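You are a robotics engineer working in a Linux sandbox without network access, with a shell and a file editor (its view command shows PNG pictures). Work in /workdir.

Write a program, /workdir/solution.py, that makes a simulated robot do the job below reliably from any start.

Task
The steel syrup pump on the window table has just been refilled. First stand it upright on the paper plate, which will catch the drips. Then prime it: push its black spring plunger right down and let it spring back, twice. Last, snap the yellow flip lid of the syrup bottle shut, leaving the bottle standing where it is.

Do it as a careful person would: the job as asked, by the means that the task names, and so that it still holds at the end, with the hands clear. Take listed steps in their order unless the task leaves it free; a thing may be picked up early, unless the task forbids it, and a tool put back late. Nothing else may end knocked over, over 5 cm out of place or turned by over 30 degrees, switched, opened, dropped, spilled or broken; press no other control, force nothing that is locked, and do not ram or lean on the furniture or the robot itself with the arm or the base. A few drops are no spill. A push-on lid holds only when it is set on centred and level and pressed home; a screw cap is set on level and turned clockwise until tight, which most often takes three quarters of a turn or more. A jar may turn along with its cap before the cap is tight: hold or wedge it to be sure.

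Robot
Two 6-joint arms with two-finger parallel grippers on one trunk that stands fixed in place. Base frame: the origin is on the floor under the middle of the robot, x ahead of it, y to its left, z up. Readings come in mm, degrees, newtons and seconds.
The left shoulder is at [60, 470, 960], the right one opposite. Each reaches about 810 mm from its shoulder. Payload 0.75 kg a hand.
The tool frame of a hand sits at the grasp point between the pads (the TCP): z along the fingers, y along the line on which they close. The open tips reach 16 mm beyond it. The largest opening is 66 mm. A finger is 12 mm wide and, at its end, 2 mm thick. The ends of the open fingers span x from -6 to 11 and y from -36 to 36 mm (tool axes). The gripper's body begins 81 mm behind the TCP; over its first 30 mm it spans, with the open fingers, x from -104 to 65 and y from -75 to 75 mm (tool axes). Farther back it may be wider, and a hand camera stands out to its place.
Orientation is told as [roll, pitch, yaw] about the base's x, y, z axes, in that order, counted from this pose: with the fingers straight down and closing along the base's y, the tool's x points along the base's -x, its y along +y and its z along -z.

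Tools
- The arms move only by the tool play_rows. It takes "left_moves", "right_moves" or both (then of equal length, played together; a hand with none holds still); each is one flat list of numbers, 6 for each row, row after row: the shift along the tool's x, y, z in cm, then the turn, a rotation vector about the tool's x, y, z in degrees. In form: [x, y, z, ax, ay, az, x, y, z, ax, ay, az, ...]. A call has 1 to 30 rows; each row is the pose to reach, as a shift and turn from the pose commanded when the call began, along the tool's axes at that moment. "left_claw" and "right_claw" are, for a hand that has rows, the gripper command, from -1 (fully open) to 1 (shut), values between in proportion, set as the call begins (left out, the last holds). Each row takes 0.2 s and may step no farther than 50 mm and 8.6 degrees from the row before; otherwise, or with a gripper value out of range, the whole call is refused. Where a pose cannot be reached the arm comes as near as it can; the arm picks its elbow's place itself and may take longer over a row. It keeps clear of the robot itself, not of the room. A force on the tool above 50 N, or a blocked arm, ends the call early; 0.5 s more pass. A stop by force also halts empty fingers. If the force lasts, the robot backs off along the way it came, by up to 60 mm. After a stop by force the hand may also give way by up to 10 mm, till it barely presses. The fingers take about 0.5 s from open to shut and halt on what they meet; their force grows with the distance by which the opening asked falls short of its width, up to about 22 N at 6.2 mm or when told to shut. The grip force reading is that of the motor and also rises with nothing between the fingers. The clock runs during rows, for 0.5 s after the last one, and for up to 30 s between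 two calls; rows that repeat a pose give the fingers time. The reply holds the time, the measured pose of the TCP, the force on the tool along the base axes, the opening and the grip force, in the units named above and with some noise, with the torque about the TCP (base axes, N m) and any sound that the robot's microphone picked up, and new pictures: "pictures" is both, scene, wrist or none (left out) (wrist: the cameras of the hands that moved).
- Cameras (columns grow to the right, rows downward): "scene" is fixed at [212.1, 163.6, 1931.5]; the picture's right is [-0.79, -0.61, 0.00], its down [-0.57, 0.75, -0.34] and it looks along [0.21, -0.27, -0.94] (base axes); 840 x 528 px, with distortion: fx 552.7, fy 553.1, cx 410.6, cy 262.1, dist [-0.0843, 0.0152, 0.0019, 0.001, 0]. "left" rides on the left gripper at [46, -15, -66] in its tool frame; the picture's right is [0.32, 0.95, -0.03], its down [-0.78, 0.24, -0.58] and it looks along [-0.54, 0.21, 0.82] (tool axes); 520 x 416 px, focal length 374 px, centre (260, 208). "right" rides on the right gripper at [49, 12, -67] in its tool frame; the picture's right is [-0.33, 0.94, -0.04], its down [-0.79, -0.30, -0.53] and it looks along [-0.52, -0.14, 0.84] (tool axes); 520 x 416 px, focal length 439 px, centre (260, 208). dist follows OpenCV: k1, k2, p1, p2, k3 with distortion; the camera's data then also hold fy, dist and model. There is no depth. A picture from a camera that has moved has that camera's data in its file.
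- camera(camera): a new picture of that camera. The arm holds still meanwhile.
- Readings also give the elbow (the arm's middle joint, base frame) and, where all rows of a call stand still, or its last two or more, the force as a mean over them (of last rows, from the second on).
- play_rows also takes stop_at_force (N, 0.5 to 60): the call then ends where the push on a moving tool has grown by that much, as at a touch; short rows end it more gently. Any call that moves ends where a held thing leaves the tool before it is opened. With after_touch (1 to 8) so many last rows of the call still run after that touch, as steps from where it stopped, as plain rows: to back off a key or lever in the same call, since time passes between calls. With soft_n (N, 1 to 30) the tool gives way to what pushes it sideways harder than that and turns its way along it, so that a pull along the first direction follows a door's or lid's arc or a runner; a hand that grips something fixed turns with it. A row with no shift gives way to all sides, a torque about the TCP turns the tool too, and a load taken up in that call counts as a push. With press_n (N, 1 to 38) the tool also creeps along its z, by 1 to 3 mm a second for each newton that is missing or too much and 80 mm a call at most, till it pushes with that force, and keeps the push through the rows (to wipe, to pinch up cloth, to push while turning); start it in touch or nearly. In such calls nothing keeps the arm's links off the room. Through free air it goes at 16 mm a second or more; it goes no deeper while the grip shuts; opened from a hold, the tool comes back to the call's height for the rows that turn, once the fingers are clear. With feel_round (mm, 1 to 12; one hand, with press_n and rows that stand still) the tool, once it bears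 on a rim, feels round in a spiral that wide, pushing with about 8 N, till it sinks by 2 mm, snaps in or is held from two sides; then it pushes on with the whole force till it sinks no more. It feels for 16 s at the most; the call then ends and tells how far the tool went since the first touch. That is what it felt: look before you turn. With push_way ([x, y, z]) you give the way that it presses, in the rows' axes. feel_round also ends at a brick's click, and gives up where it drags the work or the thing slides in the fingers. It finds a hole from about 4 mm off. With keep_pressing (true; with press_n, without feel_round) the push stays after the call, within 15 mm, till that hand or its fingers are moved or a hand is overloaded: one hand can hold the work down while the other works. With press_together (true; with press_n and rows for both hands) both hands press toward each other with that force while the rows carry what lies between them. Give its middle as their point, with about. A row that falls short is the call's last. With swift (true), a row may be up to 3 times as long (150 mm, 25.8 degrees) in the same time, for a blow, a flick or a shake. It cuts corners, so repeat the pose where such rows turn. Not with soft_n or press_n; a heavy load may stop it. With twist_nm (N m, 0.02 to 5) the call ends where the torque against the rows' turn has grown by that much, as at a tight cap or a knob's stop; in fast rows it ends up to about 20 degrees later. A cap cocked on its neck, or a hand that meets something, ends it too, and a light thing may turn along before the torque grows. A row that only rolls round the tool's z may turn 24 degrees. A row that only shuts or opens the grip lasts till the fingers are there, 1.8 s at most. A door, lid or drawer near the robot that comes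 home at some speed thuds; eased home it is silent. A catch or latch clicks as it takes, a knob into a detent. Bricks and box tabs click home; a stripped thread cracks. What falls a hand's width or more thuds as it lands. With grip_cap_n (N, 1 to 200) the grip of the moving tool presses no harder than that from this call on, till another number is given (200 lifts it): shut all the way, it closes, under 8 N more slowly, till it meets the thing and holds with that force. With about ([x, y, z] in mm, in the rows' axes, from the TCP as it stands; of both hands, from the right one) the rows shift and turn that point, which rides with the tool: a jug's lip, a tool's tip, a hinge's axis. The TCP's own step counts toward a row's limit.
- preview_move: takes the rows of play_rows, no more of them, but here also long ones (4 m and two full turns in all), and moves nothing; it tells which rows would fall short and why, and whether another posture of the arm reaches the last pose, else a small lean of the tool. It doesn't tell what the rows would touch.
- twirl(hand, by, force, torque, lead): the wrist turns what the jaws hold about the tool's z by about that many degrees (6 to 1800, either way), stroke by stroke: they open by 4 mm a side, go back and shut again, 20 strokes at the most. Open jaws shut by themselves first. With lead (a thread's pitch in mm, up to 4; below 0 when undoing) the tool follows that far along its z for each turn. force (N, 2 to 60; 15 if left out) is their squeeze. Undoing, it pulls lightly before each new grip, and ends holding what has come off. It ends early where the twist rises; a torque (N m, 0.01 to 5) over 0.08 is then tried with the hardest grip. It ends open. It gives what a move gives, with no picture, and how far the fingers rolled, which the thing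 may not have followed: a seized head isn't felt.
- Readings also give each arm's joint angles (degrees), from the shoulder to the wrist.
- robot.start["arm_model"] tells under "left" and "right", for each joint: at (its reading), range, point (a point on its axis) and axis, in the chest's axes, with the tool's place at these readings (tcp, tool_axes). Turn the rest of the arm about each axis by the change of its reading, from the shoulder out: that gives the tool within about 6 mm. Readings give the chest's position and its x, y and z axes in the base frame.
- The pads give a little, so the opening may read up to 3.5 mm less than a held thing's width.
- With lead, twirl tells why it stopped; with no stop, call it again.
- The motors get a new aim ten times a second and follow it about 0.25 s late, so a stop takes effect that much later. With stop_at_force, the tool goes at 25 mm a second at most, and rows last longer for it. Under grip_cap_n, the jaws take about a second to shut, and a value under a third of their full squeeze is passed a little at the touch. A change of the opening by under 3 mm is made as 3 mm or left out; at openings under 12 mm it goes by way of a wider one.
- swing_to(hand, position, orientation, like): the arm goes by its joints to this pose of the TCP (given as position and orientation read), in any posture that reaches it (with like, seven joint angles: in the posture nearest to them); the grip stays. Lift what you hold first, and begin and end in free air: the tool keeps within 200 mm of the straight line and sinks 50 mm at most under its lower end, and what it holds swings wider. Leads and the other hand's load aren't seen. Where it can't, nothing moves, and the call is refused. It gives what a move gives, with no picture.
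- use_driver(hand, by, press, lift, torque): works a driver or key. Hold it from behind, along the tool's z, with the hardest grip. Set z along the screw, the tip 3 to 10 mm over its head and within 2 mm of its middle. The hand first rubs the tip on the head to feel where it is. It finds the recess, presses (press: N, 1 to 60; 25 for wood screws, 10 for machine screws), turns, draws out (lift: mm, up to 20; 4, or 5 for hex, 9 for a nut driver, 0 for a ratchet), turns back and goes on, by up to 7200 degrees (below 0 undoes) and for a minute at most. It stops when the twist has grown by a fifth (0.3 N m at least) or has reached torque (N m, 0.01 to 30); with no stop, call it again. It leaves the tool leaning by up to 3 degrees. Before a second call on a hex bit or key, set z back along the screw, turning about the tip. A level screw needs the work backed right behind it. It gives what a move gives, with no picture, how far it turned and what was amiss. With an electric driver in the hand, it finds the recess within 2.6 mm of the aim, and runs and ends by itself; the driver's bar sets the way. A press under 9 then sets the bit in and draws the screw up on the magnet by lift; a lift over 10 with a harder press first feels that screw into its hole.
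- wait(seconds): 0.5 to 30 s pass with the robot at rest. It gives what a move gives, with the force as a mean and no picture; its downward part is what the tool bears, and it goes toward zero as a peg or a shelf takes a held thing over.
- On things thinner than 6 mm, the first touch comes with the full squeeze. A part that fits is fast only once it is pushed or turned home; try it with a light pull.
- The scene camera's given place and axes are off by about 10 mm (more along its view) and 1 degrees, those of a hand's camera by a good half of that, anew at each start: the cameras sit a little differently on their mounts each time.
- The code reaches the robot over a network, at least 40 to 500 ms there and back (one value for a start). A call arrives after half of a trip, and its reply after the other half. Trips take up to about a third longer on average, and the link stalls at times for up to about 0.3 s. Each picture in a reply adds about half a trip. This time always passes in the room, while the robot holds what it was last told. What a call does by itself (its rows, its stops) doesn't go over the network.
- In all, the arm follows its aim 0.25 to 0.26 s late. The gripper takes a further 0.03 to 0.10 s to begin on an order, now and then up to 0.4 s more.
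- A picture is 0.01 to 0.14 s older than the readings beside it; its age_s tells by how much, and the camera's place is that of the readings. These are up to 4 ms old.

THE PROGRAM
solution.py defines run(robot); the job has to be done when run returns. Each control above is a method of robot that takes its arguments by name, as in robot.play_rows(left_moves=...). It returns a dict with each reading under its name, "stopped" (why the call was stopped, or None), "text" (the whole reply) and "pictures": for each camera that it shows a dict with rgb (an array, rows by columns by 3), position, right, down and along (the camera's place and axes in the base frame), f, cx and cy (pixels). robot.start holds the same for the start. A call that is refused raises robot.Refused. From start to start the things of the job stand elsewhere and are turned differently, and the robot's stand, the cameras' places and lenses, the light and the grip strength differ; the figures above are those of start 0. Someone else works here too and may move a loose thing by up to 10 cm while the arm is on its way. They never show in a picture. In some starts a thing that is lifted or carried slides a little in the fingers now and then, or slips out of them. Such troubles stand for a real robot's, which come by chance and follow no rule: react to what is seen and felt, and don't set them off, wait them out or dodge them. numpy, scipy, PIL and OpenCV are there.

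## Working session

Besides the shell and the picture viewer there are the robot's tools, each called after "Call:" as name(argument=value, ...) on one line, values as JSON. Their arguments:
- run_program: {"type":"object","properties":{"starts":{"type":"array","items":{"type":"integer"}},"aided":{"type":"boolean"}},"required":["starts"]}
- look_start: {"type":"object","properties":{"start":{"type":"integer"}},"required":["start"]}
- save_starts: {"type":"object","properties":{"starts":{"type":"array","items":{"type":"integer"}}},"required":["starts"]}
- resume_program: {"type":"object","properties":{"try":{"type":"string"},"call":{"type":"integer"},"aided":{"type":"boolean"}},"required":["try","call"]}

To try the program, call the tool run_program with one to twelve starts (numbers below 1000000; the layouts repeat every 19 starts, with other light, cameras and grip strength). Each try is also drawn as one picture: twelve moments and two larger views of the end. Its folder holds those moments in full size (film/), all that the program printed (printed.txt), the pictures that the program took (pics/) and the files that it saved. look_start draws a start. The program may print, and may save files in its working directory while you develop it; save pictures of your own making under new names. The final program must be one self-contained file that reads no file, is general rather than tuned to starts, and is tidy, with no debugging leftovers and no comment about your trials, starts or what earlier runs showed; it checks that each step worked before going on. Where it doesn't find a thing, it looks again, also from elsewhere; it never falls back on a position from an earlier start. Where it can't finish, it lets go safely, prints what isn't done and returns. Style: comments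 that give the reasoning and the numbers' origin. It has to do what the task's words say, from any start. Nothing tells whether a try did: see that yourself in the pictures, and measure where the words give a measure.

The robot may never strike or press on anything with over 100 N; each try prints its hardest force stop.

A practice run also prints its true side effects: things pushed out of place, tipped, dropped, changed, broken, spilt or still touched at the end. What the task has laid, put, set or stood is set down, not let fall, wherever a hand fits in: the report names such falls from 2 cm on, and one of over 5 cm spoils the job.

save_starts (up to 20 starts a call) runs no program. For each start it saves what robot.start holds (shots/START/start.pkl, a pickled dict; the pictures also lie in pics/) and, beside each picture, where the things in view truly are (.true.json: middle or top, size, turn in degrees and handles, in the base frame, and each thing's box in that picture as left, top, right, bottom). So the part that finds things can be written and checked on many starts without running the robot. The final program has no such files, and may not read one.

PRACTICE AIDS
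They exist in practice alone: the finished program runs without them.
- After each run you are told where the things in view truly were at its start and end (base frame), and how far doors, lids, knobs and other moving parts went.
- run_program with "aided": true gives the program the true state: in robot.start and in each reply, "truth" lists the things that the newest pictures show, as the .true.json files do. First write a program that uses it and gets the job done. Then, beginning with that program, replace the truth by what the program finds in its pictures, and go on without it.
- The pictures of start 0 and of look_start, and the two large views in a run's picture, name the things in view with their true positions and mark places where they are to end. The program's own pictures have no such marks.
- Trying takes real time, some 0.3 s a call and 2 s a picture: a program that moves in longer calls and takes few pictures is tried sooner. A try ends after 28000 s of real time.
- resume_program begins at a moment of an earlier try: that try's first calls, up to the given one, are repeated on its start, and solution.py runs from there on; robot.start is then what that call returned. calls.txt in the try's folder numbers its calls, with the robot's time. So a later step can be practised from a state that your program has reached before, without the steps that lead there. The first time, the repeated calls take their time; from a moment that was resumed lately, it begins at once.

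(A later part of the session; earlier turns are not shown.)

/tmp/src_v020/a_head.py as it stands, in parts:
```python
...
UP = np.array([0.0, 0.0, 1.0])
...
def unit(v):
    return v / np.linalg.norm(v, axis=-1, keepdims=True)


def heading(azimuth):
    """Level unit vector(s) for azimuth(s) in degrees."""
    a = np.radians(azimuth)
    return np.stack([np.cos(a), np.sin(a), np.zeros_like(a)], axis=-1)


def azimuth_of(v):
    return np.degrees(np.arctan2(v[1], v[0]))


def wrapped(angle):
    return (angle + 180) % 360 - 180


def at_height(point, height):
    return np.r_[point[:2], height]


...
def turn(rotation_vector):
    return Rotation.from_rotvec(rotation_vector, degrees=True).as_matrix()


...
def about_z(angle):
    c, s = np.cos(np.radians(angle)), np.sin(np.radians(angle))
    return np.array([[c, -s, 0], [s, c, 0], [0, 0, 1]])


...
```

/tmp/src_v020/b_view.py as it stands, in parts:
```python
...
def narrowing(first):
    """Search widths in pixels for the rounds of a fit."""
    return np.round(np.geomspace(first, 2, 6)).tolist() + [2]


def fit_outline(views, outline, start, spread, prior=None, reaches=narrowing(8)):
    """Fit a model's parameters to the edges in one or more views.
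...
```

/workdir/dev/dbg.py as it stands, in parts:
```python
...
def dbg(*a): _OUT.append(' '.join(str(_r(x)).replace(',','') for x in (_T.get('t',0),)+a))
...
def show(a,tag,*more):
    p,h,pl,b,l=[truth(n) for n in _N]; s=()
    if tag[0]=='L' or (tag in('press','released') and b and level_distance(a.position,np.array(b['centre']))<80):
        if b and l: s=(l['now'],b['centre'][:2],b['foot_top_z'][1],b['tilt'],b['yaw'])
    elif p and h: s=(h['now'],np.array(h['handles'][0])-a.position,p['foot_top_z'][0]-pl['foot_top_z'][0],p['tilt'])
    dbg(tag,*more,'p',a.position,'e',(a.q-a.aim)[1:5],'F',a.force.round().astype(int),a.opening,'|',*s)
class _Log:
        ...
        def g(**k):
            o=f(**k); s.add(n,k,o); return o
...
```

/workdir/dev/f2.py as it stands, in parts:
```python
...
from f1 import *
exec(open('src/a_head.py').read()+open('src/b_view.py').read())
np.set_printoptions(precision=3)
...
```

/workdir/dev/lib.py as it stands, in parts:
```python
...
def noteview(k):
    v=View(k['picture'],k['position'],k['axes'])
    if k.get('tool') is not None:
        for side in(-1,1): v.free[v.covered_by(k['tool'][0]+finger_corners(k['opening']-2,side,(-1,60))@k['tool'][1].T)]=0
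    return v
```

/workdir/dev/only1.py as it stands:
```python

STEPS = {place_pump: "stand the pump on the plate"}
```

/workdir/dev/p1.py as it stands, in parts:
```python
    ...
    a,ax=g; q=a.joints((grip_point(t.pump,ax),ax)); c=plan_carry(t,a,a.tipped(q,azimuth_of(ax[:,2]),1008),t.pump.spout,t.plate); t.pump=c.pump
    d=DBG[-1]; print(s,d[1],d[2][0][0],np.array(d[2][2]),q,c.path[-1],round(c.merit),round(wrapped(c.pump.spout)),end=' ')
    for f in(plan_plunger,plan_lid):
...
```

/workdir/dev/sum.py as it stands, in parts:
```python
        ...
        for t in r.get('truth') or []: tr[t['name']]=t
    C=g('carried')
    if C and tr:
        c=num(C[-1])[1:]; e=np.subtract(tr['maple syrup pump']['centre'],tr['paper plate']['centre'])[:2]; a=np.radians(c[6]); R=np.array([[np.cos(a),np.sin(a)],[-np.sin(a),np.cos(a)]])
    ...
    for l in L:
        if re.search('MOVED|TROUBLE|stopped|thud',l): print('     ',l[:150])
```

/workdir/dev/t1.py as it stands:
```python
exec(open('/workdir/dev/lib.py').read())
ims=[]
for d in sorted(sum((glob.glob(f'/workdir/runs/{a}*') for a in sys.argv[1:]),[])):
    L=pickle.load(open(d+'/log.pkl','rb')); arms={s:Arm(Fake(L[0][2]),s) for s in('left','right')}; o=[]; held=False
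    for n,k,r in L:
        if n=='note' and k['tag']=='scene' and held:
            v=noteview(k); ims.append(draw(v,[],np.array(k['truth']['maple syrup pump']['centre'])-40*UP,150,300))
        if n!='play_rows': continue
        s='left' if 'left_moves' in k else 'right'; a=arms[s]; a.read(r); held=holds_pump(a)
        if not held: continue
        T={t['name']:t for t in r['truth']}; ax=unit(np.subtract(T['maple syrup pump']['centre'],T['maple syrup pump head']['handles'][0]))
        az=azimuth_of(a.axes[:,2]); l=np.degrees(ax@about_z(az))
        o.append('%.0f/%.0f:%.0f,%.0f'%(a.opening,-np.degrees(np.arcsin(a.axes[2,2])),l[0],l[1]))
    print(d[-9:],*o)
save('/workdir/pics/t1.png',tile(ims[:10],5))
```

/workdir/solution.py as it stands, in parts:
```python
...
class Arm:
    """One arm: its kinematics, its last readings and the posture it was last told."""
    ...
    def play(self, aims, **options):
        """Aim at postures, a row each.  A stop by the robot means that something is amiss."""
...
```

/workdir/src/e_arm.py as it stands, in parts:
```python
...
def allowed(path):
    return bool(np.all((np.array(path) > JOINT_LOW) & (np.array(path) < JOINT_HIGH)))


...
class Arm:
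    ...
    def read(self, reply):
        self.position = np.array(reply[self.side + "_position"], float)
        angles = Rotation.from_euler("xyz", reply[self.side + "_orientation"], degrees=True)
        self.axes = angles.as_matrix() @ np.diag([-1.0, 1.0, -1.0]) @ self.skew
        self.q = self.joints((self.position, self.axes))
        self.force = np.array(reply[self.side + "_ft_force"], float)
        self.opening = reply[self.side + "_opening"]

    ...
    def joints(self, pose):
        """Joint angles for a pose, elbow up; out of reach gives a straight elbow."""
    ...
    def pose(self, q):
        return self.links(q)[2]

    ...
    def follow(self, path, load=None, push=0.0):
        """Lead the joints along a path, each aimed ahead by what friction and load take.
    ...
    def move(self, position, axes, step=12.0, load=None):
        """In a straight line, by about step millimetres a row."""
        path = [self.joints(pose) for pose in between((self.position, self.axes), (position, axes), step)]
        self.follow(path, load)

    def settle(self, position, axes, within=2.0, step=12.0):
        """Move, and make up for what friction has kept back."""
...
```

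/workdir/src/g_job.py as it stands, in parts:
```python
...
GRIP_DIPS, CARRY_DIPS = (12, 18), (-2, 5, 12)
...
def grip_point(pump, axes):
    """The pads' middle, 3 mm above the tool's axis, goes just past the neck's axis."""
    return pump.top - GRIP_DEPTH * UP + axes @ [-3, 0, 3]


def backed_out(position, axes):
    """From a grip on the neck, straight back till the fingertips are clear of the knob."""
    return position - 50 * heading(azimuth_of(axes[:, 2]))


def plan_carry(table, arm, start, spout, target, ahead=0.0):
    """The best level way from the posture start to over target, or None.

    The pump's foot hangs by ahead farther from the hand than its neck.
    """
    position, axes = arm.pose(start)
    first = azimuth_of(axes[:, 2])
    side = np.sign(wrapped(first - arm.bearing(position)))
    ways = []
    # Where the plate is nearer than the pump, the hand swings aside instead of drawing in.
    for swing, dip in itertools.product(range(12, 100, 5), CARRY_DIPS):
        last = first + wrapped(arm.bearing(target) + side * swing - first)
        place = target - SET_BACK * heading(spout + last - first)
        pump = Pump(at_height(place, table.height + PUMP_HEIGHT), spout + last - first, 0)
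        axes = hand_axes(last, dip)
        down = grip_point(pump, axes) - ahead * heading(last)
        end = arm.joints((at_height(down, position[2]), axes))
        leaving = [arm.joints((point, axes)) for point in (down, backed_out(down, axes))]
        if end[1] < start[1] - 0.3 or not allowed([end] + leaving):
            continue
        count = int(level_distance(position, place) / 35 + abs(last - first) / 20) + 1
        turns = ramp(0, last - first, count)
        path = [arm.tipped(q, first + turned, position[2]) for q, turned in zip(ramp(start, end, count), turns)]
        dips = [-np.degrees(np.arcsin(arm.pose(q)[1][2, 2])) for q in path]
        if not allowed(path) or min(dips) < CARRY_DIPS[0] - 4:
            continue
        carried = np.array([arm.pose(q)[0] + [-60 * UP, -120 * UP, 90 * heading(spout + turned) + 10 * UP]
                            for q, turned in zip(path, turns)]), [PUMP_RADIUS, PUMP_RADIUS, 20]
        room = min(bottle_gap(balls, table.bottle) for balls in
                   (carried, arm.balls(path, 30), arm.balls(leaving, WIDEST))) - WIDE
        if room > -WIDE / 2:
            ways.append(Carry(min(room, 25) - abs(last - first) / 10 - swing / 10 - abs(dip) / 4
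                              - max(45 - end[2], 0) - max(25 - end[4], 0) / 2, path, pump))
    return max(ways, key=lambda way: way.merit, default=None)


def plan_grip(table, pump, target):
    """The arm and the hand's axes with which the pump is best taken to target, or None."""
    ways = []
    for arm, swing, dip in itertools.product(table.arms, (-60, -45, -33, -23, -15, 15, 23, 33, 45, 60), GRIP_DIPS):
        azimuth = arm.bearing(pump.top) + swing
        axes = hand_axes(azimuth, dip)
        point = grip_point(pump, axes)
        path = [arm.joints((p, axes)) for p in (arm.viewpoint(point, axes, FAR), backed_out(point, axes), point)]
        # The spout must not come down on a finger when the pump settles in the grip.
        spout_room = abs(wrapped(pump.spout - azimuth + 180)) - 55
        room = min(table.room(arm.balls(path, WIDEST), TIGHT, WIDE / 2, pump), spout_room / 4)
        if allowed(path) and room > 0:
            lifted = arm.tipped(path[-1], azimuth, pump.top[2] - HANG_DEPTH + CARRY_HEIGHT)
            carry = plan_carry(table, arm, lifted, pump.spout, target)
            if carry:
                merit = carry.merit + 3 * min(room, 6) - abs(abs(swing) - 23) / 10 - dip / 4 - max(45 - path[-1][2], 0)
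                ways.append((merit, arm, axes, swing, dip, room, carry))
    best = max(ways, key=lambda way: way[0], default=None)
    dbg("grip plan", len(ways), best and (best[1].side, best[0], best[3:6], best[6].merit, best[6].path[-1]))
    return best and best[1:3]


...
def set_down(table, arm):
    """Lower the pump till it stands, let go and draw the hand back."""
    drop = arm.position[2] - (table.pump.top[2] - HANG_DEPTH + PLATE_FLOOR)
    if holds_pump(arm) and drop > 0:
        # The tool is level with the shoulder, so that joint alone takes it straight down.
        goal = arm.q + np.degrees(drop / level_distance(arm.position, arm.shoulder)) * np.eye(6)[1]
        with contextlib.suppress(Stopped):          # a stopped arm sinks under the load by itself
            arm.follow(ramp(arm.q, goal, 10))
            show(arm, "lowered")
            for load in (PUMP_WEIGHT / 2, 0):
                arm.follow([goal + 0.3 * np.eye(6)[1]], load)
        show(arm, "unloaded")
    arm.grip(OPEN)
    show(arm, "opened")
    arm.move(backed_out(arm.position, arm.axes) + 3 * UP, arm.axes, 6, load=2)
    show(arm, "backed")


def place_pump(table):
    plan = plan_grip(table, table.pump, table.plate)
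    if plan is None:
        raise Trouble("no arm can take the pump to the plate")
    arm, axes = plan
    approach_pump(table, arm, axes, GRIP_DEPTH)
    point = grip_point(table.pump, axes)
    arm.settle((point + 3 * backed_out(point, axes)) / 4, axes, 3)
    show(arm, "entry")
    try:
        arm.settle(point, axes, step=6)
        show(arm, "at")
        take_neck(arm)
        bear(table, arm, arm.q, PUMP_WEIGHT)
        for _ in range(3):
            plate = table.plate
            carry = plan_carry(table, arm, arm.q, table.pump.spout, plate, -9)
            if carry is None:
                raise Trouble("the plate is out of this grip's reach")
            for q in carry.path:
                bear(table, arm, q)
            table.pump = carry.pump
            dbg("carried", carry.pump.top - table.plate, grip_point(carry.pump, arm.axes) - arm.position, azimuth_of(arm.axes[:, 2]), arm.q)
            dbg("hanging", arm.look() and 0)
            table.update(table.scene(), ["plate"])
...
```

```bash
cd /workdir && python dev/sum.py 022 | grep -v "left the"; python dev/t1.py 022; for s in 5 12 6; do grep -E "^[0-9.]+ (light|shut) " runs/022_start$s/dbg.txt | awk '{printf "%s ", $0}' | grep -oE "\] [0-9.]+ \|" | tr -d ']|\n'; echo; done;  for s in 7; do grep -v -E "^[0-9.]+ (plate|pump|bottle|track|mount|skew) " runs/022_start$s/dbg.txt | cut -c1-150 | tail -n +6; echo; done
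```

```text
022_start5 carry r h28-43 tilt8 F29 e2.0 err [-8 -3] arm [9 0] out75 seen27/74 | q0.77
022_start6 carry r h32-44 tilt2 F33 e2.1 err [ 7 -2] arm [9 0] out84 seen15/85 | q0.68
022_start7 carry r h31-38 tilt6 F27 e1.9 err [-21 -21] arm [ 9 -2] out92 seen23/77 | q0.71
      97.6    !! {'stopped': 'stopped in row 6 (right hand): the force on the tool passed its limit at 50 N (the readings are from after the stop);
022_start12 carry r h35-43 tilt2 F24 e1.8 err [1 4] arm [10 -1] out80 seen21/80 | q0.76
2_start12 28/6:0,0 28/6:0,0 28/6:0,0 27/-6:2,1 27/-6:1,0 27/-6:-0,1 27/-5:-0,1 27/-5:-1,0 27/-5:-0,0 27/-5:0,0 27/-2:-3,1 27/-2:-3,1 27/-2:-2,1
22_start5 29/10:0,0 29/10:0,0 28/9:0,0 28/9:0,0 28/9:0,0 28/9:0,0 28/8:0,0 28/-4:1,-2 28/-3:0,-2 28/-1:-1,-1 27/0:-2,-1 27/1:-3,-2 27/3:-4,-1 27/4:-6,-2 27/6:-7,-2 27/8:-7,-2 27/7:-7,-1 27/7:-7,-1
22_start6 28/10:0,0 28/10:0,0 28/10:0,0 27/-2:-0,-0 27/-3:-0,-0 27/-1:-1,-0 27/-1:-2,-0 27/-1:-2,-1 27/-1:-2,-0 27/-1:-2,-1 27/1:-4,-0 27/1:-4,-0 27/1:-3,0
22_start7 28/14:0,0 29/14:0,0 28/14:0,0 28/14:0,0 28/13:0,0 28/13:0,0 28/12:-0,0 28/12:-0,0 28/11:-1,-0 28/11:-0,-0 27/-1:6,0 27/-1:5,1 27/2:3,-0 27/3:2,0 27/4:1,-1 27/5:-1,-1 27/6:-2,-1 27/7:-3,-1 27/9:-5,-1 27/10:-6,-1 27/12:-8,-2 27/12:-8,-2 27/12:-8,-2
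 32.1  30.0  28.6  28.5  28.3  28.1 
 32.8  30.8  29.1  28.0  27.7 
 33.2  31.1  29.1  28.4  27.9 
42.2 entry p [490.2 -298.2 950.8] e [-0.6 0.31 0.14 -0.45] F [-7 -3 6] 66.0 | -0.0 [34.8 23.2 47.2] 0.0 0
44.6 at p [527.6 -302.1 950.3] e [-0.74 0.49 -0.36 -0.51] F [-10 -4 4] 66.0 | -0.0 [-2.6 27.1 47.7] 0.0 0
48.3 light p [527.6 -299.0 949.6] e [-0.45 0.19 -0.02 -0.4] F [-4 -2 2] 32.1 | -0.0 [-2.6 24.0 48.4] 0.0 0
50.0    !! {'stopped': 'stopped in row 3 (right hand): the held thing left the tool; the commanded pose is now the measured one'}
51.5 light p [529.0 -298.9 952.2] e [-0.02 0.04 -0.2 -0.06] F [0 -1 -1] 30.6 | -0.0 [-4.0 24.9 45.8] 0.0 0
52.8    !! {'stopped': 'stopped in row 3 (right hand): the held thing left the tool; the commanded pose is now the measured one'}
54.2 light p [530.1 -298.9 956.9] e [-0.0 0.0 0.0 0.0] F [0 0 0] 28.8 | -0.0 [-5.1 24.9 41.1] 0.0 0
56.9 light p [530.2 -299.1 957.1] e [0.19 0.12 0.49 -0.64] F [2 0 1] 28.5 | -0.0 [-5.2 25.1 40.9] 0.0 0
59.6 light p [530.8 -299.4 957.3] e [0.47 0.11 1.07 -1.23] F [0 -1 -2] 28.5 | -0.0 [-5.8 25.4 40.7] 0.0 0
62.3 light p [531.2 -299.9 957.6] e [0.88 0.25 1.25 -1.26] F [1 0 -5] 28.5 | -0.0 [-6.2 24.9 40.4] 0.0 0
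65.0 shut p [531.4 -300.7 958.3] e [1.31 0.59 0.72 -0.99] F [1 -1 -7] 28.2 | -0.0 [-6.4 25.7 39.7] 0.0 1
67.5 bear p [535.2 -300.5 1000.7] e [1.7 1.4 1.0 -2.1] F [-6 -3 -13] 27.3 | -0.0 [-13.2 27.5 38.3] 36.0 6
69.7 bear p [546.0 -275.5 1003.6] e [1.42 1.56 0.79 -1.0] F [-14 -10 -13] 27.3 | -0.0 [-14.0 26.5 38.4] 38.0 5
71.7 bear p [555.3 -246.1 998.2] e [1.42 1.62 0.9 -1.06] F [-14 -10 -13] 27.3 | -0.0 [-13.3 26.1 37.8] 36.0 3
73.8 bear p [564.8 -221.8 998.5] e [1.47 1.61 1.1 -0.99] F [-15 -10 -13] 27.3 | -0.0 [-13.8 24.8 38.5] 37.0 2
75.8 bear p [569.3 -190.6 998.1] e [1.59 1.65 0.7 -0.93] F [-16 -14 -13] 27.3 | -0.0 [-14.3 24.6 37.9] 37.0 1
77.7 bear p [573.8 -164.3 998.0] e [1.75 1.65 0.9 -0.52] F [-15 -13 -14] 27.3 | -0.0 [-13.8 23.3 38.0] 37.0 1
79.5 bear p [576.8 -137.1 997.5] e [1.8 1.74 0.53 -0.75] F [-15 -14 -14] 27.3 | -0.0 [-12.8 23.1 37.5] 34.0 2
81.4 bear p [578.4 -111.1 998.5] e [1.85 1.76 0.71 -0.6] F [-17 -16 -13] 27.3 | -0.0 [-13.4 22.1 37.5] 34.0 3
83.2 bear p [576.5 -82.1 997.6] e [1.94 1.69 0.8 -0.84] F [-16 -13 -13] 27.3 | -0.0 [-12.5 21.1 37.4] 32.0 5
85.1 bear p [575.6 -59.1 998.4] e [1.9 1.92 0.47 -0.68] F [-17 -16 -13] 27.3 | -0.0 [-12.6 20.1 36.6] 31.0 6
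85.1 carried [-8.1 21.5 214.0] [-8.5 -2.0 -46.7] 24.85 [43.7 32.0 88.1 -137.4 26.0 -32.4]
85.1 hanging 0
88.4 lowered p [576.5 -56.4 973.2] e [1.77 1.5 0.65 -0.79] F [-15 -14 -10] 27.3 | -0.0 [-11.5 20.4 36.8] 4.0 8
90.9 unloaded p [576.7 -57.9 971.9] e [-0.52 -0.34 0.26 0.5] F [0 -1 4] 27.3 | -0.0 [-11.7 20.9 37.1] 5.0 8
92.6 opened p [576.2 -58.2 963.8] e [-0.04 -0.18 0.28 0.02] F [-1 0 3] 66.0 | -0.0 [-20.2 -3.8 41.2] 7.0 0
95.8 backed p [532.9 -80.1 971.8] e [1.72 -0.28 0.93 -0.15] F [11 12 -6] 66.0 | -0.0 [23.1 18.1 33.2] 7.0 0
95.8 travel right [0.0 -19.0 90.0 0.0 109.0 0.0] [[14486 0] [5777 8] [5016 16] [5229 25] [5277 35]]
97.6    !! {'stopped': 'stopped in row 6 (right hand): the force on the tool passed its limit at 50 N (the readings are from after the stop);
97.6 on plate 23.05 76.95
```

```bash
cd /workdir && cat > dev/calls.py <<'E'
# usage: calls.py run first last
exec(open('/workdir/dev/lib.py').read())
np.set_printoptions(precision=1,legacy='1.25')
L=[x for x in pickle.load(open(f'/workdir/runs/{sys.argv[1]}/log.pkl','rb')) if x[0]=='play_rows']
for n,k,o in L:
    if float(sys.argv[2])<=o['time_s']<=float(sys.argv[3]):
        s='left' if 'left_moves' in k else 'right'; R=np.reshape(k[s+'_moves'],(-1,6))
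        print(o['time_s'],s[0],len(R),'p',o[s+'_position'],'q',np.delete(o[s+'_joint angles'],2),'F',o[s+'_ft_force'],o[s+'_opening'],(o['stopped'] or '')[:60])
        if o['stopped']: print(R[:10]*[10,10,10,1,1,1])
E
python dev/calls.py 022_start7 90 100; python dev/calls.py 021_start12 45 100; python dev/p1.py | cut -c1-200
```

```text
90.9 r 3 p [576.7, -57.9, 971.9] q [  43.9   34.6   87.9 -136.9   26.7  -32.4] F [-0.3, -0.9, 4.4] 27.3 
92.6 r 4 p [576.2, -58.2, 963.8] q [  43.8   35.    88.1 -137.3   26.2  -32.6] F [-0.9, 0.2, 2.7] 66.0 
95.8 r 13 p [532.9, -80.1, 971.8] q [  46.    27.4  100.9 -139.8   32.4  -28.7] F [11.3, 11.8, -6.3] 66.0 
97.6 r 30 p [531.6, -81.8, 973.7] q [  46.    26.9  101.4 -139.6   32.5  -28.7] F [-3.2, -3.3, -1.9] 66.0 stopped in row 6 (right hand): the force on the tool passed 
[[ 10.3   0.5  -2.2  -0.1   1.    0.1]
 [ 20.6   1.1  -4.5  -0.3   1.9   0.2]
 [ 44.    0.5 -11.   -0.    4.1   1. ]
 [ 67.2   0.3 -18.4   0.3   6.2   1.8]
 [ 90.    0.5 -26.7   0.5   8.3   2.6]
 [112.5   1.  -35.7   0.8  10.5   3.4]
 [134.6   1.8 -45.6   1.   12.6   4.1]
 [156.2   3.  -56.4   1.3  14.7   4.9]
 [179.3  25.4 -60.8  -2.   17.6  10.2]
 [194.5  48.5 -66.6  -5.3  19.9  15. ]]
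45.0 r 4 p [550.2, -425.5, 960.4] q [-10.   17.6 126.3 129.9  56.9  25.1] F [-0.1, 0.5, 0.3] 32.2 stopped in row 4 (right hand): the held thing left the tool;
[[ 2.3 -0.3 -0.   0.1  0.7 -0.2]
 [ 4.  -0.2 -0.   0.1  1.1 -0.3]
 [ 5.7 -0.2 -0.1  0.   1.6 -0.3]
 [ 5.7 -0.2 -0.1  0.   1.6 -0.3]]
47.3 r 12 p [549.8, -425.6, 964.4] q [ -9.9  17.1 126.3 129.8  56.8  25.3] F [-0.6, 0.1, 0.2] 29.7 stopped in row 6 (right hand): the held thing left the tool;
[[ 7.   0.2 -0.9 -0.1  0.6 -0.5]
 [13.9  0.3 -1.9 -0.2  1.3 -1.1]
 [14.7  0.3 -2.1 -0.2  1.4 -1.2]
 [15.4  0.3 -2.2 -0.2  1.4 -1.2]
 [16.2  0.4 -2.3 -0.2  1.5 -1.3]
 [17.   0.4 -2.4 -0.2  1.6 -1.3]
 [17.8  0.4 -2.5 -0.2  1.6 -1.4]
 [18.5  0.4 -2.6 -0.2  1.7 -1.5]
 [19.3  0.4 -2.8 -0.3  1.8 -1.5]
 [20.1  0.4 -2.9 -0.3  1.9 -1.6]]
49.7 r 30 p [549.4, -425.4, 968.7] q [-10.   16.4 126.3 129.4  56.7  25.9] F [2.1, 1.0, -0.6] 28.6 stopped in row 8 (right hand): the force on the tool passed 
[[  8.5   0.7  -0.6  -0.1   0.9  -0.6]
 [ 17.    1.3  -1.3  -0.2   1.8  -1.3]
 [ 25.5   1.8  -2.1  -0.4   2.7  -1.9]
 [ 34.    2.2  -3.1  -0.5   3.6  -2.5]
 [ 52.7   1.7  -6.8  -0.7   5.3  -4. ]
 [ 71.3   0.7 -11.1  -1.    7.1  -5.5]
 [ 89.6  -0.8 -16.   -1.2   8.8  -6.9]
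 [107.8  -2.8 -21.3  -1.5  10.5  -8.4]
 [125.7  -5.2 -27.3  -1.7  12.3  -9.9]
 [143.4  -8.2 -33.7  -2.   14.  -11.3]]
0 20 r [23. 12.  8.] [ 12.  17. 121. 129.  47.  32.] [ 38.  34.  92. 156.  40.  19.] 23 6 | r [-18.  38.  30.] [ 70. -33.  36.] | l [-90.  30.  49.  12.] [109. -82.  41.] 2.0
1 14 l [-23.  12.   8.] [ -41.   47.   66. -105.   32.  -65.] [-12.  48.  65. -94.  85. -67.] 16 -107 | l [18. 48. 29.] [76. 22. 45.] | l [-100.   30.   52.   10.] [123. -67.  70.] 0.7
2 11 l [-23.  12.   8.] [ -40.   43.   73. -110.   33.  -59.] [ -9.  45.  70. -97.  80. -64.] 17 -149 | l [18. 48. 29.] [75. 22. 45.] | l [-90.  30.  70.  14.] [122. -65.  73.] 0.6
3 30 r [23. 12.  8.] [ 28.  27. 105. 125.  41.  39.] [ 47.  52.  56. 142.  25.  36.] 23 27 | l [-18.  48.  29.] [ 78. -23.  44.] | l [-100.   30.   57.   14.] [119. -67.  70.] 1.3
4 19 r [-33.  12.   8.] [  51.   30.   98. -109.   49.  -49.] [  56.   57.   46. -129.   24.  -49.] 19 -35 | l [-18.  48.  29.] [ 78. -23.  44.] | l [-100.   30.   46.   13.] [116. -66.  71.] 0.7
5 20 r [23. 12.  8.] [ 13.  19. 119. 128.  46.  33.] [ 40.  34.  92. 156.  40.  19.] 23 5 | r [-18.  38.  30.] [ 69. -33.  36.] | l [-90.  30.  52.  13.] [115. -89.  36.] 2.0
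6 20 r [23. 12.  8.] [ 17.  18. 120. 129.  46.  32.] [ 35.  38.  84. 150.  38.  25.] 23 65 | r [-18.  38.  30.] [ 59. -30.  40.] | l [-100.   30.   65.   15.] [100. -68.  66.] 1.6
7 10 r [-23.  12.   6.] [  36.   16.  123. -129.   48.  -31.] [  46.   37.   86. -148.   40.  -26.] 6 -71 | r [-18.  38.  30.] [ 63. -31.  38.] | l [-100.   30.   56.   14.] [ 96. -73.  54.] 1.0
8 21 r [23. 12.  8.] [ 26.  33.  94. 121.  38.  45.] [ 43.  57.  46. 131.  23.  47.] 22 79 | l [-18.  38.  30.] [ 73. -34.  35.] | l [-100.   30.   64.   14.] [115. -69.  66.] 0.7
9 25 r [23. 12.  8.] [ 25.  23. 112. 127.  44.  36.] [ 45.  50.  60. 146.  26.  31.] 23 -12 | l [18. 48. 29.] [67. 21. 48.] | l [-90.  30.  63.  13.] [119. -72.  63.] 1.3
10 11 r [23. 12.  8.] [-79.  18. 119. 129.  46.  33.] [-55.  19. 119. 152.  54.  18.] 22 39 | r [-18.  48.  29.] [ 91. -25.  40.] | r [-70.  30.  87.  10.] [ 98. -49.  98.] 1.3
11 10 r [23. 12.  6.] [ 12.  17. 122. 129.  47.  32.] [ 35.  38.  85. 148.  39.  27.] 23 152 | r [-18.  38.  30.] [ 61. -30.  39.] | l [-90.  30.  33.  17.] [108. -76.  48.] 1.0
12 18 r [23. 12.  8.] [ -8.  13. 128. 129.  49.  29.] [ 17.  26. 106. 153.  48.  20.] 23 67 | r [-18.  48.  29.] [ 76. -22.  45.] | l [-80.  22.  36.   7.] [ 74. -84.  37.] 1.9
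13 20 r [23. 12.  8.] [ -1.  23. 112. 127.  44.  36.] [ 23.  36.  87. 154.  39.  21.] 23 -1 | r [-18.  38.  30.] [ 64. -31.  38.] | r [70. 50. 15.  9.] [82. 26. 41.] 1.7
14 25 r [23. 12.  8.] [ 30.  28. 102. 125.  41.  40.] [ 45.  55.  52. 136.  25.  42.] 23 72 | l [18. 48. 29.] [70. 21. 47.] | l [-100.   30.   50.   11.] [119. -65.  73.] 1.0
15 20 r [23. 12.  8.] [ 21.  20. 117. 128.  45.  33.] [ 42.  42.  76. 152.  34.  25.] 23 10 | l [-18.  38.  30.] [ 68. -32.  37.] | l [-90.  30.  53.  12.] [112. -74.  58.] 1.6
16 15 r [23. 12.  8.] [ 19.  17. 121. 129.  47.  32.] [ 39.  43.  75. 145.  35.  30.] 23 113 | l [18. 38. 26.] [60. 30. 39.] | l [-90.  30.  55.  13.] [119. -80.  52.] 1.2
17 4 r [60. 12.  8.] [ 9. 34. 90. 85. 76. 57.] [ 36.  45.  70. 143.  33.  33.] 20 143 | l [-18.  24.  30.] [ 62. -57.  27.] | l [-90.  30.  59.  15.] [112. -74.  57.] 0.4
18 11 r [23. 12.  0.] [  5.  13. 128. 129.  49.  30.] [ 33.  34.  92. 157.  40.  18.] 23 -73 | r [-18.  38.  30.] [ 69. -32.  37.] | l [-90.  30.  57.  18.] [ 91. -75.  47.] 1.3
```

View /workdir/runs/022_start7/film.png

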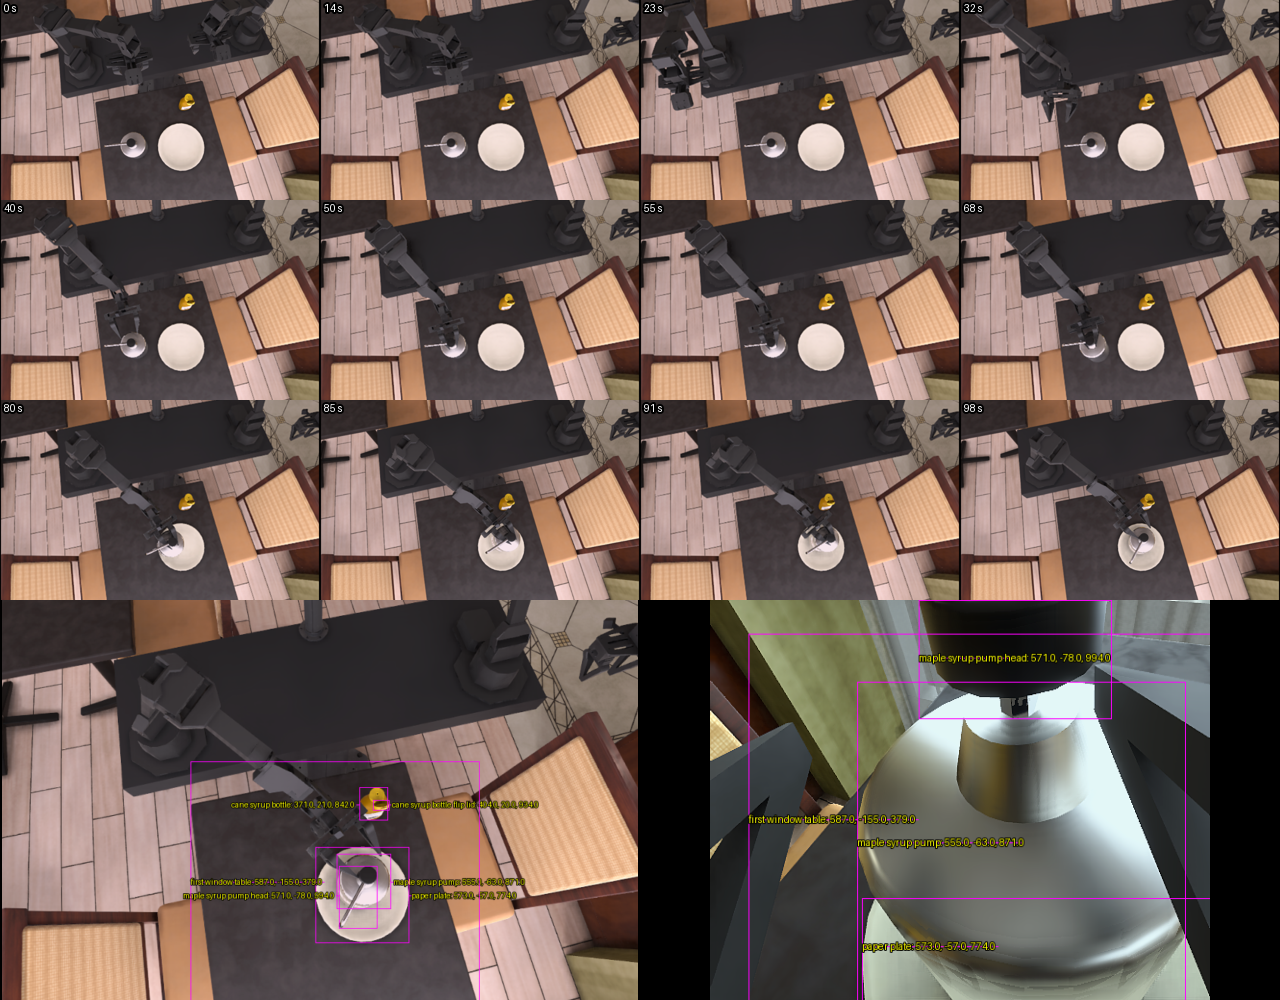

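```bash
cd /workdir && tail -5 runs/022_start7/calls.txt | cut -c1-120; cat > dev/e9.py <<'E'

def run(robot):
    arm=Arm(robot,'right'); q0=arm.q.copy()
    arm.aim=arm.q-np.array([0,1.72,-.28,.93,-.15,0])
    for k in range(1,10):
        try: arm.play([arm.aim-1.0*np.eye(6)[1]])
        except Stopped as e: print(e)
        print(k,arm.position,(arm.q-q0).round(1),(arm.q-arm.aim).round(1)[1:3],arm.force)
E
cat src/*.py dev/e9.py dev/dbg.py > solution.py
```

```text
45 89.7 s play_rows
46 90.9 s play_rows
47 92.6 s play_rows
48 95.8 s play_rows
49 97.6 s play_rows
```

Call:
resume_program(try="022_start7", call=48, aided=true)

```text
start 7: the program ran to its end; ended at 104 s after 9 calls; force stops 1, the hardest at 50 N; side effects: maple pump head is still touched; picture: runs/023_start7/film.png
truly, at the start (base frame, mm): maple syrup pump middle [525.0, -275.0, 864.0], turned -8.0 degrees; paper plate middle [573.0, -57.0, 774.0], turned 176.0 degrees; maple syrup pump head middle [522.0, -296.0, 987.0], slid to -0.0 (shut 0.0, open 13.0); cane syrup bottle flip lid middle [404.0, 20.0, 934.0], turned to 130.7 degrees (shut 0.0, open 150.0); cane syrup bottle middle [371.0, 21.0, 842.0], turned -91.0 degrees
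truly, at the end (base frame, mm): maple syrup pump middle [554.0, -63.0, 871.0], turned 47.0 degrees; paper plate middle [573.0, -58.0, 774.0], turned 176.0 degrees; maple syrup pump head middle [570.0, -79.0, 994.0], slid to -0.0 (shut 0.0, open 13.0); cane syrup bottle flip lid middle [404.0, 20.0, 934.0], turned to 130.8 degrees (shut 0.0, open 150.0); cane syrup bottle middle [371.0, 21.0, 842.0], turned -91.0 degrees; first window table middle [587.0, -155.0, 379.0], turned -91.0 degrees
truly, parts that move: maple syrup pump head slides from 0 (shut) to 13 (open) mm: -0 at the start, -0 to -0 on the way, -0 at the end; cane syrup bottle flip lid turns from 0 (shut) to 150 (open) degrees: 130.7 at the start, 130.7 to 130.8 on the way, 130.8 at the end
1 [531.9 -80.  974.4] [-0.  -0.5  0.3 -0.7 -0.1  0.9] [2.3 0. ] [ 14.   13.3 -10. ]
2 [531.7 -80.3 974.8] [-0.  -0.5  0.4 -0.8 -0.1  1.2] [3.2 0.1] [ 15.3  13.7 -16.5]
3 [531.3 -80.3 975.2] [ 0.1 -0.6  0.4 -0.2 -0.1  1.1] [4.1 0.1] [ 17.6  16.2 -20.1]
4 [531.2 -80.4 975.2] [-0.1 -0.7  0.6 -1.1 -0.1  1.8] [5.  0.3] [ 23.7  24.  -24.5]
5 [531.2 -80.5 975.4] [-0.  -0.7  0.6 -0.9 -0.   2. ] [6.  0.3] [ 26.   26.1 -28.4]
stopped in row 1 (right hand): the force on the tool passed its limit at 50 N (the readings are from after the stop); the commanded pose is now the measured one
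6 [530.7 -80.8 974.2] [-0.  -0.7  0.7 -0.8  0.   1.4] [0. 0.] [-2.  -3.2 -1.7]
7 [530.8 -80.8 974.3] [-0.  -0.7  0.7 -0.7 -0.1  1.4] [ 1. -0.] [ 3.8  3.8 -5.9]
8 [530.8 -80.8 974.5] [-0.  -0.7  0.7 -0.7 -0.1  1.5] [ 2. -0.] [  8.2   8.2 -11.3]
9 [530.5 -80.9 975.1] [ 0.  -0.9  0.6 -0.2 -0.4  1.4] [ 2.8 -0.1] [ 15.5  13.5 -15.3]
```

```bash
cd /workdir && cat > dev/t3.py <<'E'
exec(open('/workdir/dev/lib.py').read())
for d in sorted(sum((glob.glob(f'/workdir/runs/{a}*') for a in sys.argv[1:]),[])):
    L=pickle.load(open(d+'/log.pkl','rb'))
    for k in [k for n,k,o in L if n=='note' and k['tag']=='hand' and 20<k['opening']<29]:
        v=noteview(k); p,ax=k['tool']; T=k['truth']; top=np.array(T['maple syrup pump head']['handles'][0]); u=unit(top-T['maple syrup pump']['centre'])
        R=about_z(azimuth_of(ax[:,2]))
        x,q=max((fit_outline([v],pump_outline,np.r_[p+32*UP+dx*ax[:,2],t*ax[:2,1]],[8,8,8,6,6],None,narrowing(24)) for dx in(-5,0,4) for t in(-6,0,4)),key=lambda f:f[1])
        print(d[-11:],k['opening'],'dip %.1f'%-np.degrees(np.arcsin(ax[2,2])),'foot ahead',(-203*u@R)[:2].round(),'cam',(-203*turn(np.r_[x[3:],0])[:,2]@R)[:2].round(),'top',((x[:3]-p)@R).round(),'q %.2f'%q)
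E
python dev/t3.py 019 020 022
```

```text
/019_start9 26.3 dip -1.4 foot ahead [-8.  1.] cam [-7. -0.] top [ 1.  0. 32.] q 0.57
020_start10 26.4 dip -2.1 foot ahead [-5.  0.] cam [2. 0.] top [-1.  0. 32.] q 0.79
020_start11 26.6 dip -1.4 foot ahead [-6.  1.] cam [-5. -4.] top [-2.  1. 32.] q 0.56
020_start13 26.6 dip -3.7 foot ahead [1. 3.] cam [11. -1.] top [-3. -0. 32.] q 0.48
020_start14 26.6 dip -2.4 foot ahead [-7.  3.] cam [-5. -3.] top [-1.  1. 32.] q 0.59
/020_start4 26.2 dip -2.3 foot ahead [-11.   5.] cam [-23.  -4.] top [ 1.  1. 31.] q 0.65
/020_start6 26.5 dip -2.0 foot ahead [-7. -1.] cam [-4. -1.] top [-1.  0. 31.] q 0.57
/020_start6 26.5 dip -3.6 foot ahead [-1. -5.] cam [11.  2.] top [-2.  1. 31.] q 0.57
/020_start6 26.5 dip -1.8 foot ahead [-5. -4.] cam [6. 3.] top [-1.  0. 31.] q 0.58
022_start12 27.4 dip -1.5 foot ahead [-1.  1.] cam [-11.  -0.] top [-2.  0. 33.] q 0.71
/022_start5 27.0 dip 5.7 foot ahead [-28.  -5.] cam [-32.  -0.] top [ 0.  0. 32.] q 0.65
/022_start6 26.7 dip -1.7 foot ahead [-6. -2.] cam [-5. -1.] top [-3.  0. 32.] q 0.55
/022_start7 27.3 dip 5.5 foot ahead [-21.  -5.] cam [-14.  -4.] top [-5.  1. 34.] q 0.49
```

```bash
cd /workdir && python - <<'E'
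p='src/g_job.py'; s=open(p).read()
s=s.replace('''def backed_out(position, axes):
    """From a grip on the neck, straight back till the fingertips are clear of the knob."""
    return position - 50 * heading(azimuth_of(axes[:, 2]))


def plan_carry(table, arm, start, spout, target, ahead=0.0):
    """The best level way from the posture start to over target, or None.

    The pump's foot hangs by ahead farther from the hand than its neck.
    """
''','''def backed_out(position, axes, distance=70):
    """From a grip on the neck, straight back till the fingertips are clear of knob and spout."""
    return position - distance * heading(azimuth_of(axes[:, 2]))


def trail(axes):
    """How far the hanging pump's foot trails toward the hand: by 3 degrees and most of the dip."""
    return 11 + 2.5 * min(dip_of(axes[:, 2]), 8)


def plan_carry(table, arm, start, spout, target):
    """The best level way from the posture start to over target, or None."""
''')
s=s.replace('''        down = grip_point(pump, axes) - ahead * heading(last)
        end = arm.joints((at_height(down, position[2]), axes))
''','''        down = grip_point(pump, axes)
        end = arm.joints((at_height(down + trail(axes) * heading(last), position[2]), axes))
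''')
s=s.replace('''        dips = [-np.degrees(np.arcsin(arm.pose(q)[1][2, 2])) for q in path]
        if not allowed(path) or min(dips) < CARRY_DIPS[0] - 4:
''','''        if not allowed(path) or min(dip_of(arm.pose(q)[1][:, 2]) for q in path) < CARRY_DIPS[0] - 4:
''')
s=s.replace("- swing / 10 - abs(dip) / 4","- swing / 10 - dip / 2")
s=s.replace('''                arm.follow([goal + 0.3 * np.eye(6)[1]], load)
        show(arm, "unloaded")
''','''                arm.follow([goal + 0.3 * np.eye(6)[1]], load)
            show(arm, "unloaded")
            # It stands on an edge of its foot, and would rock and turn if let go so.
            arm.move(backed_out(arm.position - 3 * UP, arm.axes, trail(arm.axes)), arm.axes, 4, load=0)
            show(arm, "righted")
''')
s=s.replace("arm.settle((point + 3 * backed_out(point, axes)) / 4, axes, 3)","arm.settle(backed_out(point, axes, 37), axes, 3)")
s=s.replace('''dbg("grip plan", len(ways), best and (best[1].side, best[0], best[3:6], best[6].merit, best[6].path[-1]))''','''dbg("grip plan", len(ways), best and (best[1].side, best[0], best[3:6], best[6].merit, best[6].path[-1]))''')
open(p,'w').write(s)
p='src/a_head.py'; s=open(p).read()
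s=s.replace('''def wrapped(angle):''','''def dip_of(v):
    return np.degrees(np.arctan2(-v[2], np.hypot(v[0], v[1])))


def wrapped(angle):''')
open(p,'w').write(s)
p='dev/p1.py'; s=open(p).read()
s=s.replace("round(c.merit),","round(c.merit),'dip',round(dip_of(a.pose(c.path[-1])[1][:,2])),")
open(p,'w').write(s)
E
python dev/p1.py | cut -d'|' -f1 | tr -s ' '
```

```text
0 20 r [23. 12. 8.] [ 12. 17. 121. 129. 47. 32.] [ 38. 35. 90. 156. 40. 20.] 24 dip -2 6 
1 12 l [-23. 12. 8.] [ -41. 47. 66. -105. 32. -65.] [-13. 48. 64. -95. 84. -67.] 17 dip -2 -107 
2 11 l [-23. 12. 8.] [ -40. 43. 73. -110. 33. -59.] [-10. 45. 70. -97. 79. -64.] 19 dip -2 -149 
3 30 r [23. 12. 8.] [ 28. 27. 105. 125. 41. 39.] [ 47. 54. 53. 141. 24. 37.] 24 dip -2 27 
4 17 r [-45. 12. 8.] [ 54. 35. 89. -96. 60. -58.] [ 56. 58. 46. -129. 24. -49.] 20 dip -2 -23 
5 20 r [23. 12. 8.] [ 13. 19. 119. 128. 46. 33.] [ 40. 35. 90. 156. 40. 20.] 24 dip -2 5 
6 20 r [23. 12. 8.] [ 17. 18. 120. 129. 46. 32.] [ 36. 39. 82. 150. 37. 26.] 25 dip -2 65 
7 10 r [-23. 12. 6.] [ 36. 16. 123. -129. 48. -31.] [ 46. 38. 85. -148. 39. -26.] 5 dip -2 -71 
8 19 r [23. 12. 8.] [ 26. 33. 94. 121. 38. 45.] [ 43. 59. 42. 128. 22. 51.] 20 dip -2 79 
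9 25 r [23. 12. 8.] [ 25. 23. 112. 127. 44. 36.] [ 45. 52. 57. 145. 25. 33.] 25 dip -2 -12 
10 11 r [23. 12. 8.] [-79. 18. 119. 129. 46. 33.] [-54. 20. 118. 152. 53. 18.] 24 dip -2 39 
11 10 r [23. 12. 6.] [ 12. 17. 122. 129. 47. 32.] [ 35. 39. 83. 148. 38. 27.] 24 dip -2 152 
12 18 r [23. 12. 8.] [ -8. 13. 128. 129. 49. 29.] [ 17. 27. 104. 153. 47. 20.] 24 dip -2 67 
13 20 r [23. 12. 8.] [ -1. 23. 112. 127. 44. 36.] [ 24. 37. 86. 154. 38. 21.] 24 dip -2 -1 
14 25 r [23. 12. 8.] [ 30. 28. 102. 125. 41. 40.] [ 45. 56. 48. 134. 24. 44.] 24 dip -2 72 
15 20 r [23. 12. 8.] [ 21. 20. 117. 128. 45. 33.] [ 42. 43. 74. 151. 33. 25.] 25 dip -2 10 
16 15 r [23. 12. 8.] [ 19. 17. 121. 129. 47. 32.] [ 39. 44. 72. 145. 34. 31.] 24 dip -2 113 
17 4 r [60. 12. 8.] [ 9. 34. 90. 85. 76. 57.] [ 37. 46. 68. 143. 32. 34.] 21 dip -2 143 
18 11 r [23. 12. 0.] [ 5. 13. 128. 129. 49. 30.] [ 33. 35. 90. 157. 39. 19.] 24 dip -2 -73 
```

```bash
cd /workdir && sed -i 's/plate, -9)/plate)/' src/g_job.py && cat src/*.py dev/only1.py dev/dbg.py > solution.py && python - <<'E'
p='/workdir/dev/sum.py'; s=open(p).read()
s=s.replace("if re.search('MOVED|TROUBLE|stopped|thud',l): print('     ',l[:150])","if re.search('MOVED|TROUBLE|stopped|thud',l) and not('left the tool' in l and ' light ' in (L+[''])[L.index(l)+1]): print('     ',l[:150])")
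s=s.replace("    C=g('carried')\n","    o+=['rel%.0f>%.0f'%(T(a)[-1],T(b)[-1]) for a,b in zip(g('unloaded'),g('righted'))]\n    C=g('carried')\n")
open(p,'w').write(s)
E
```

```text
(no output)
```

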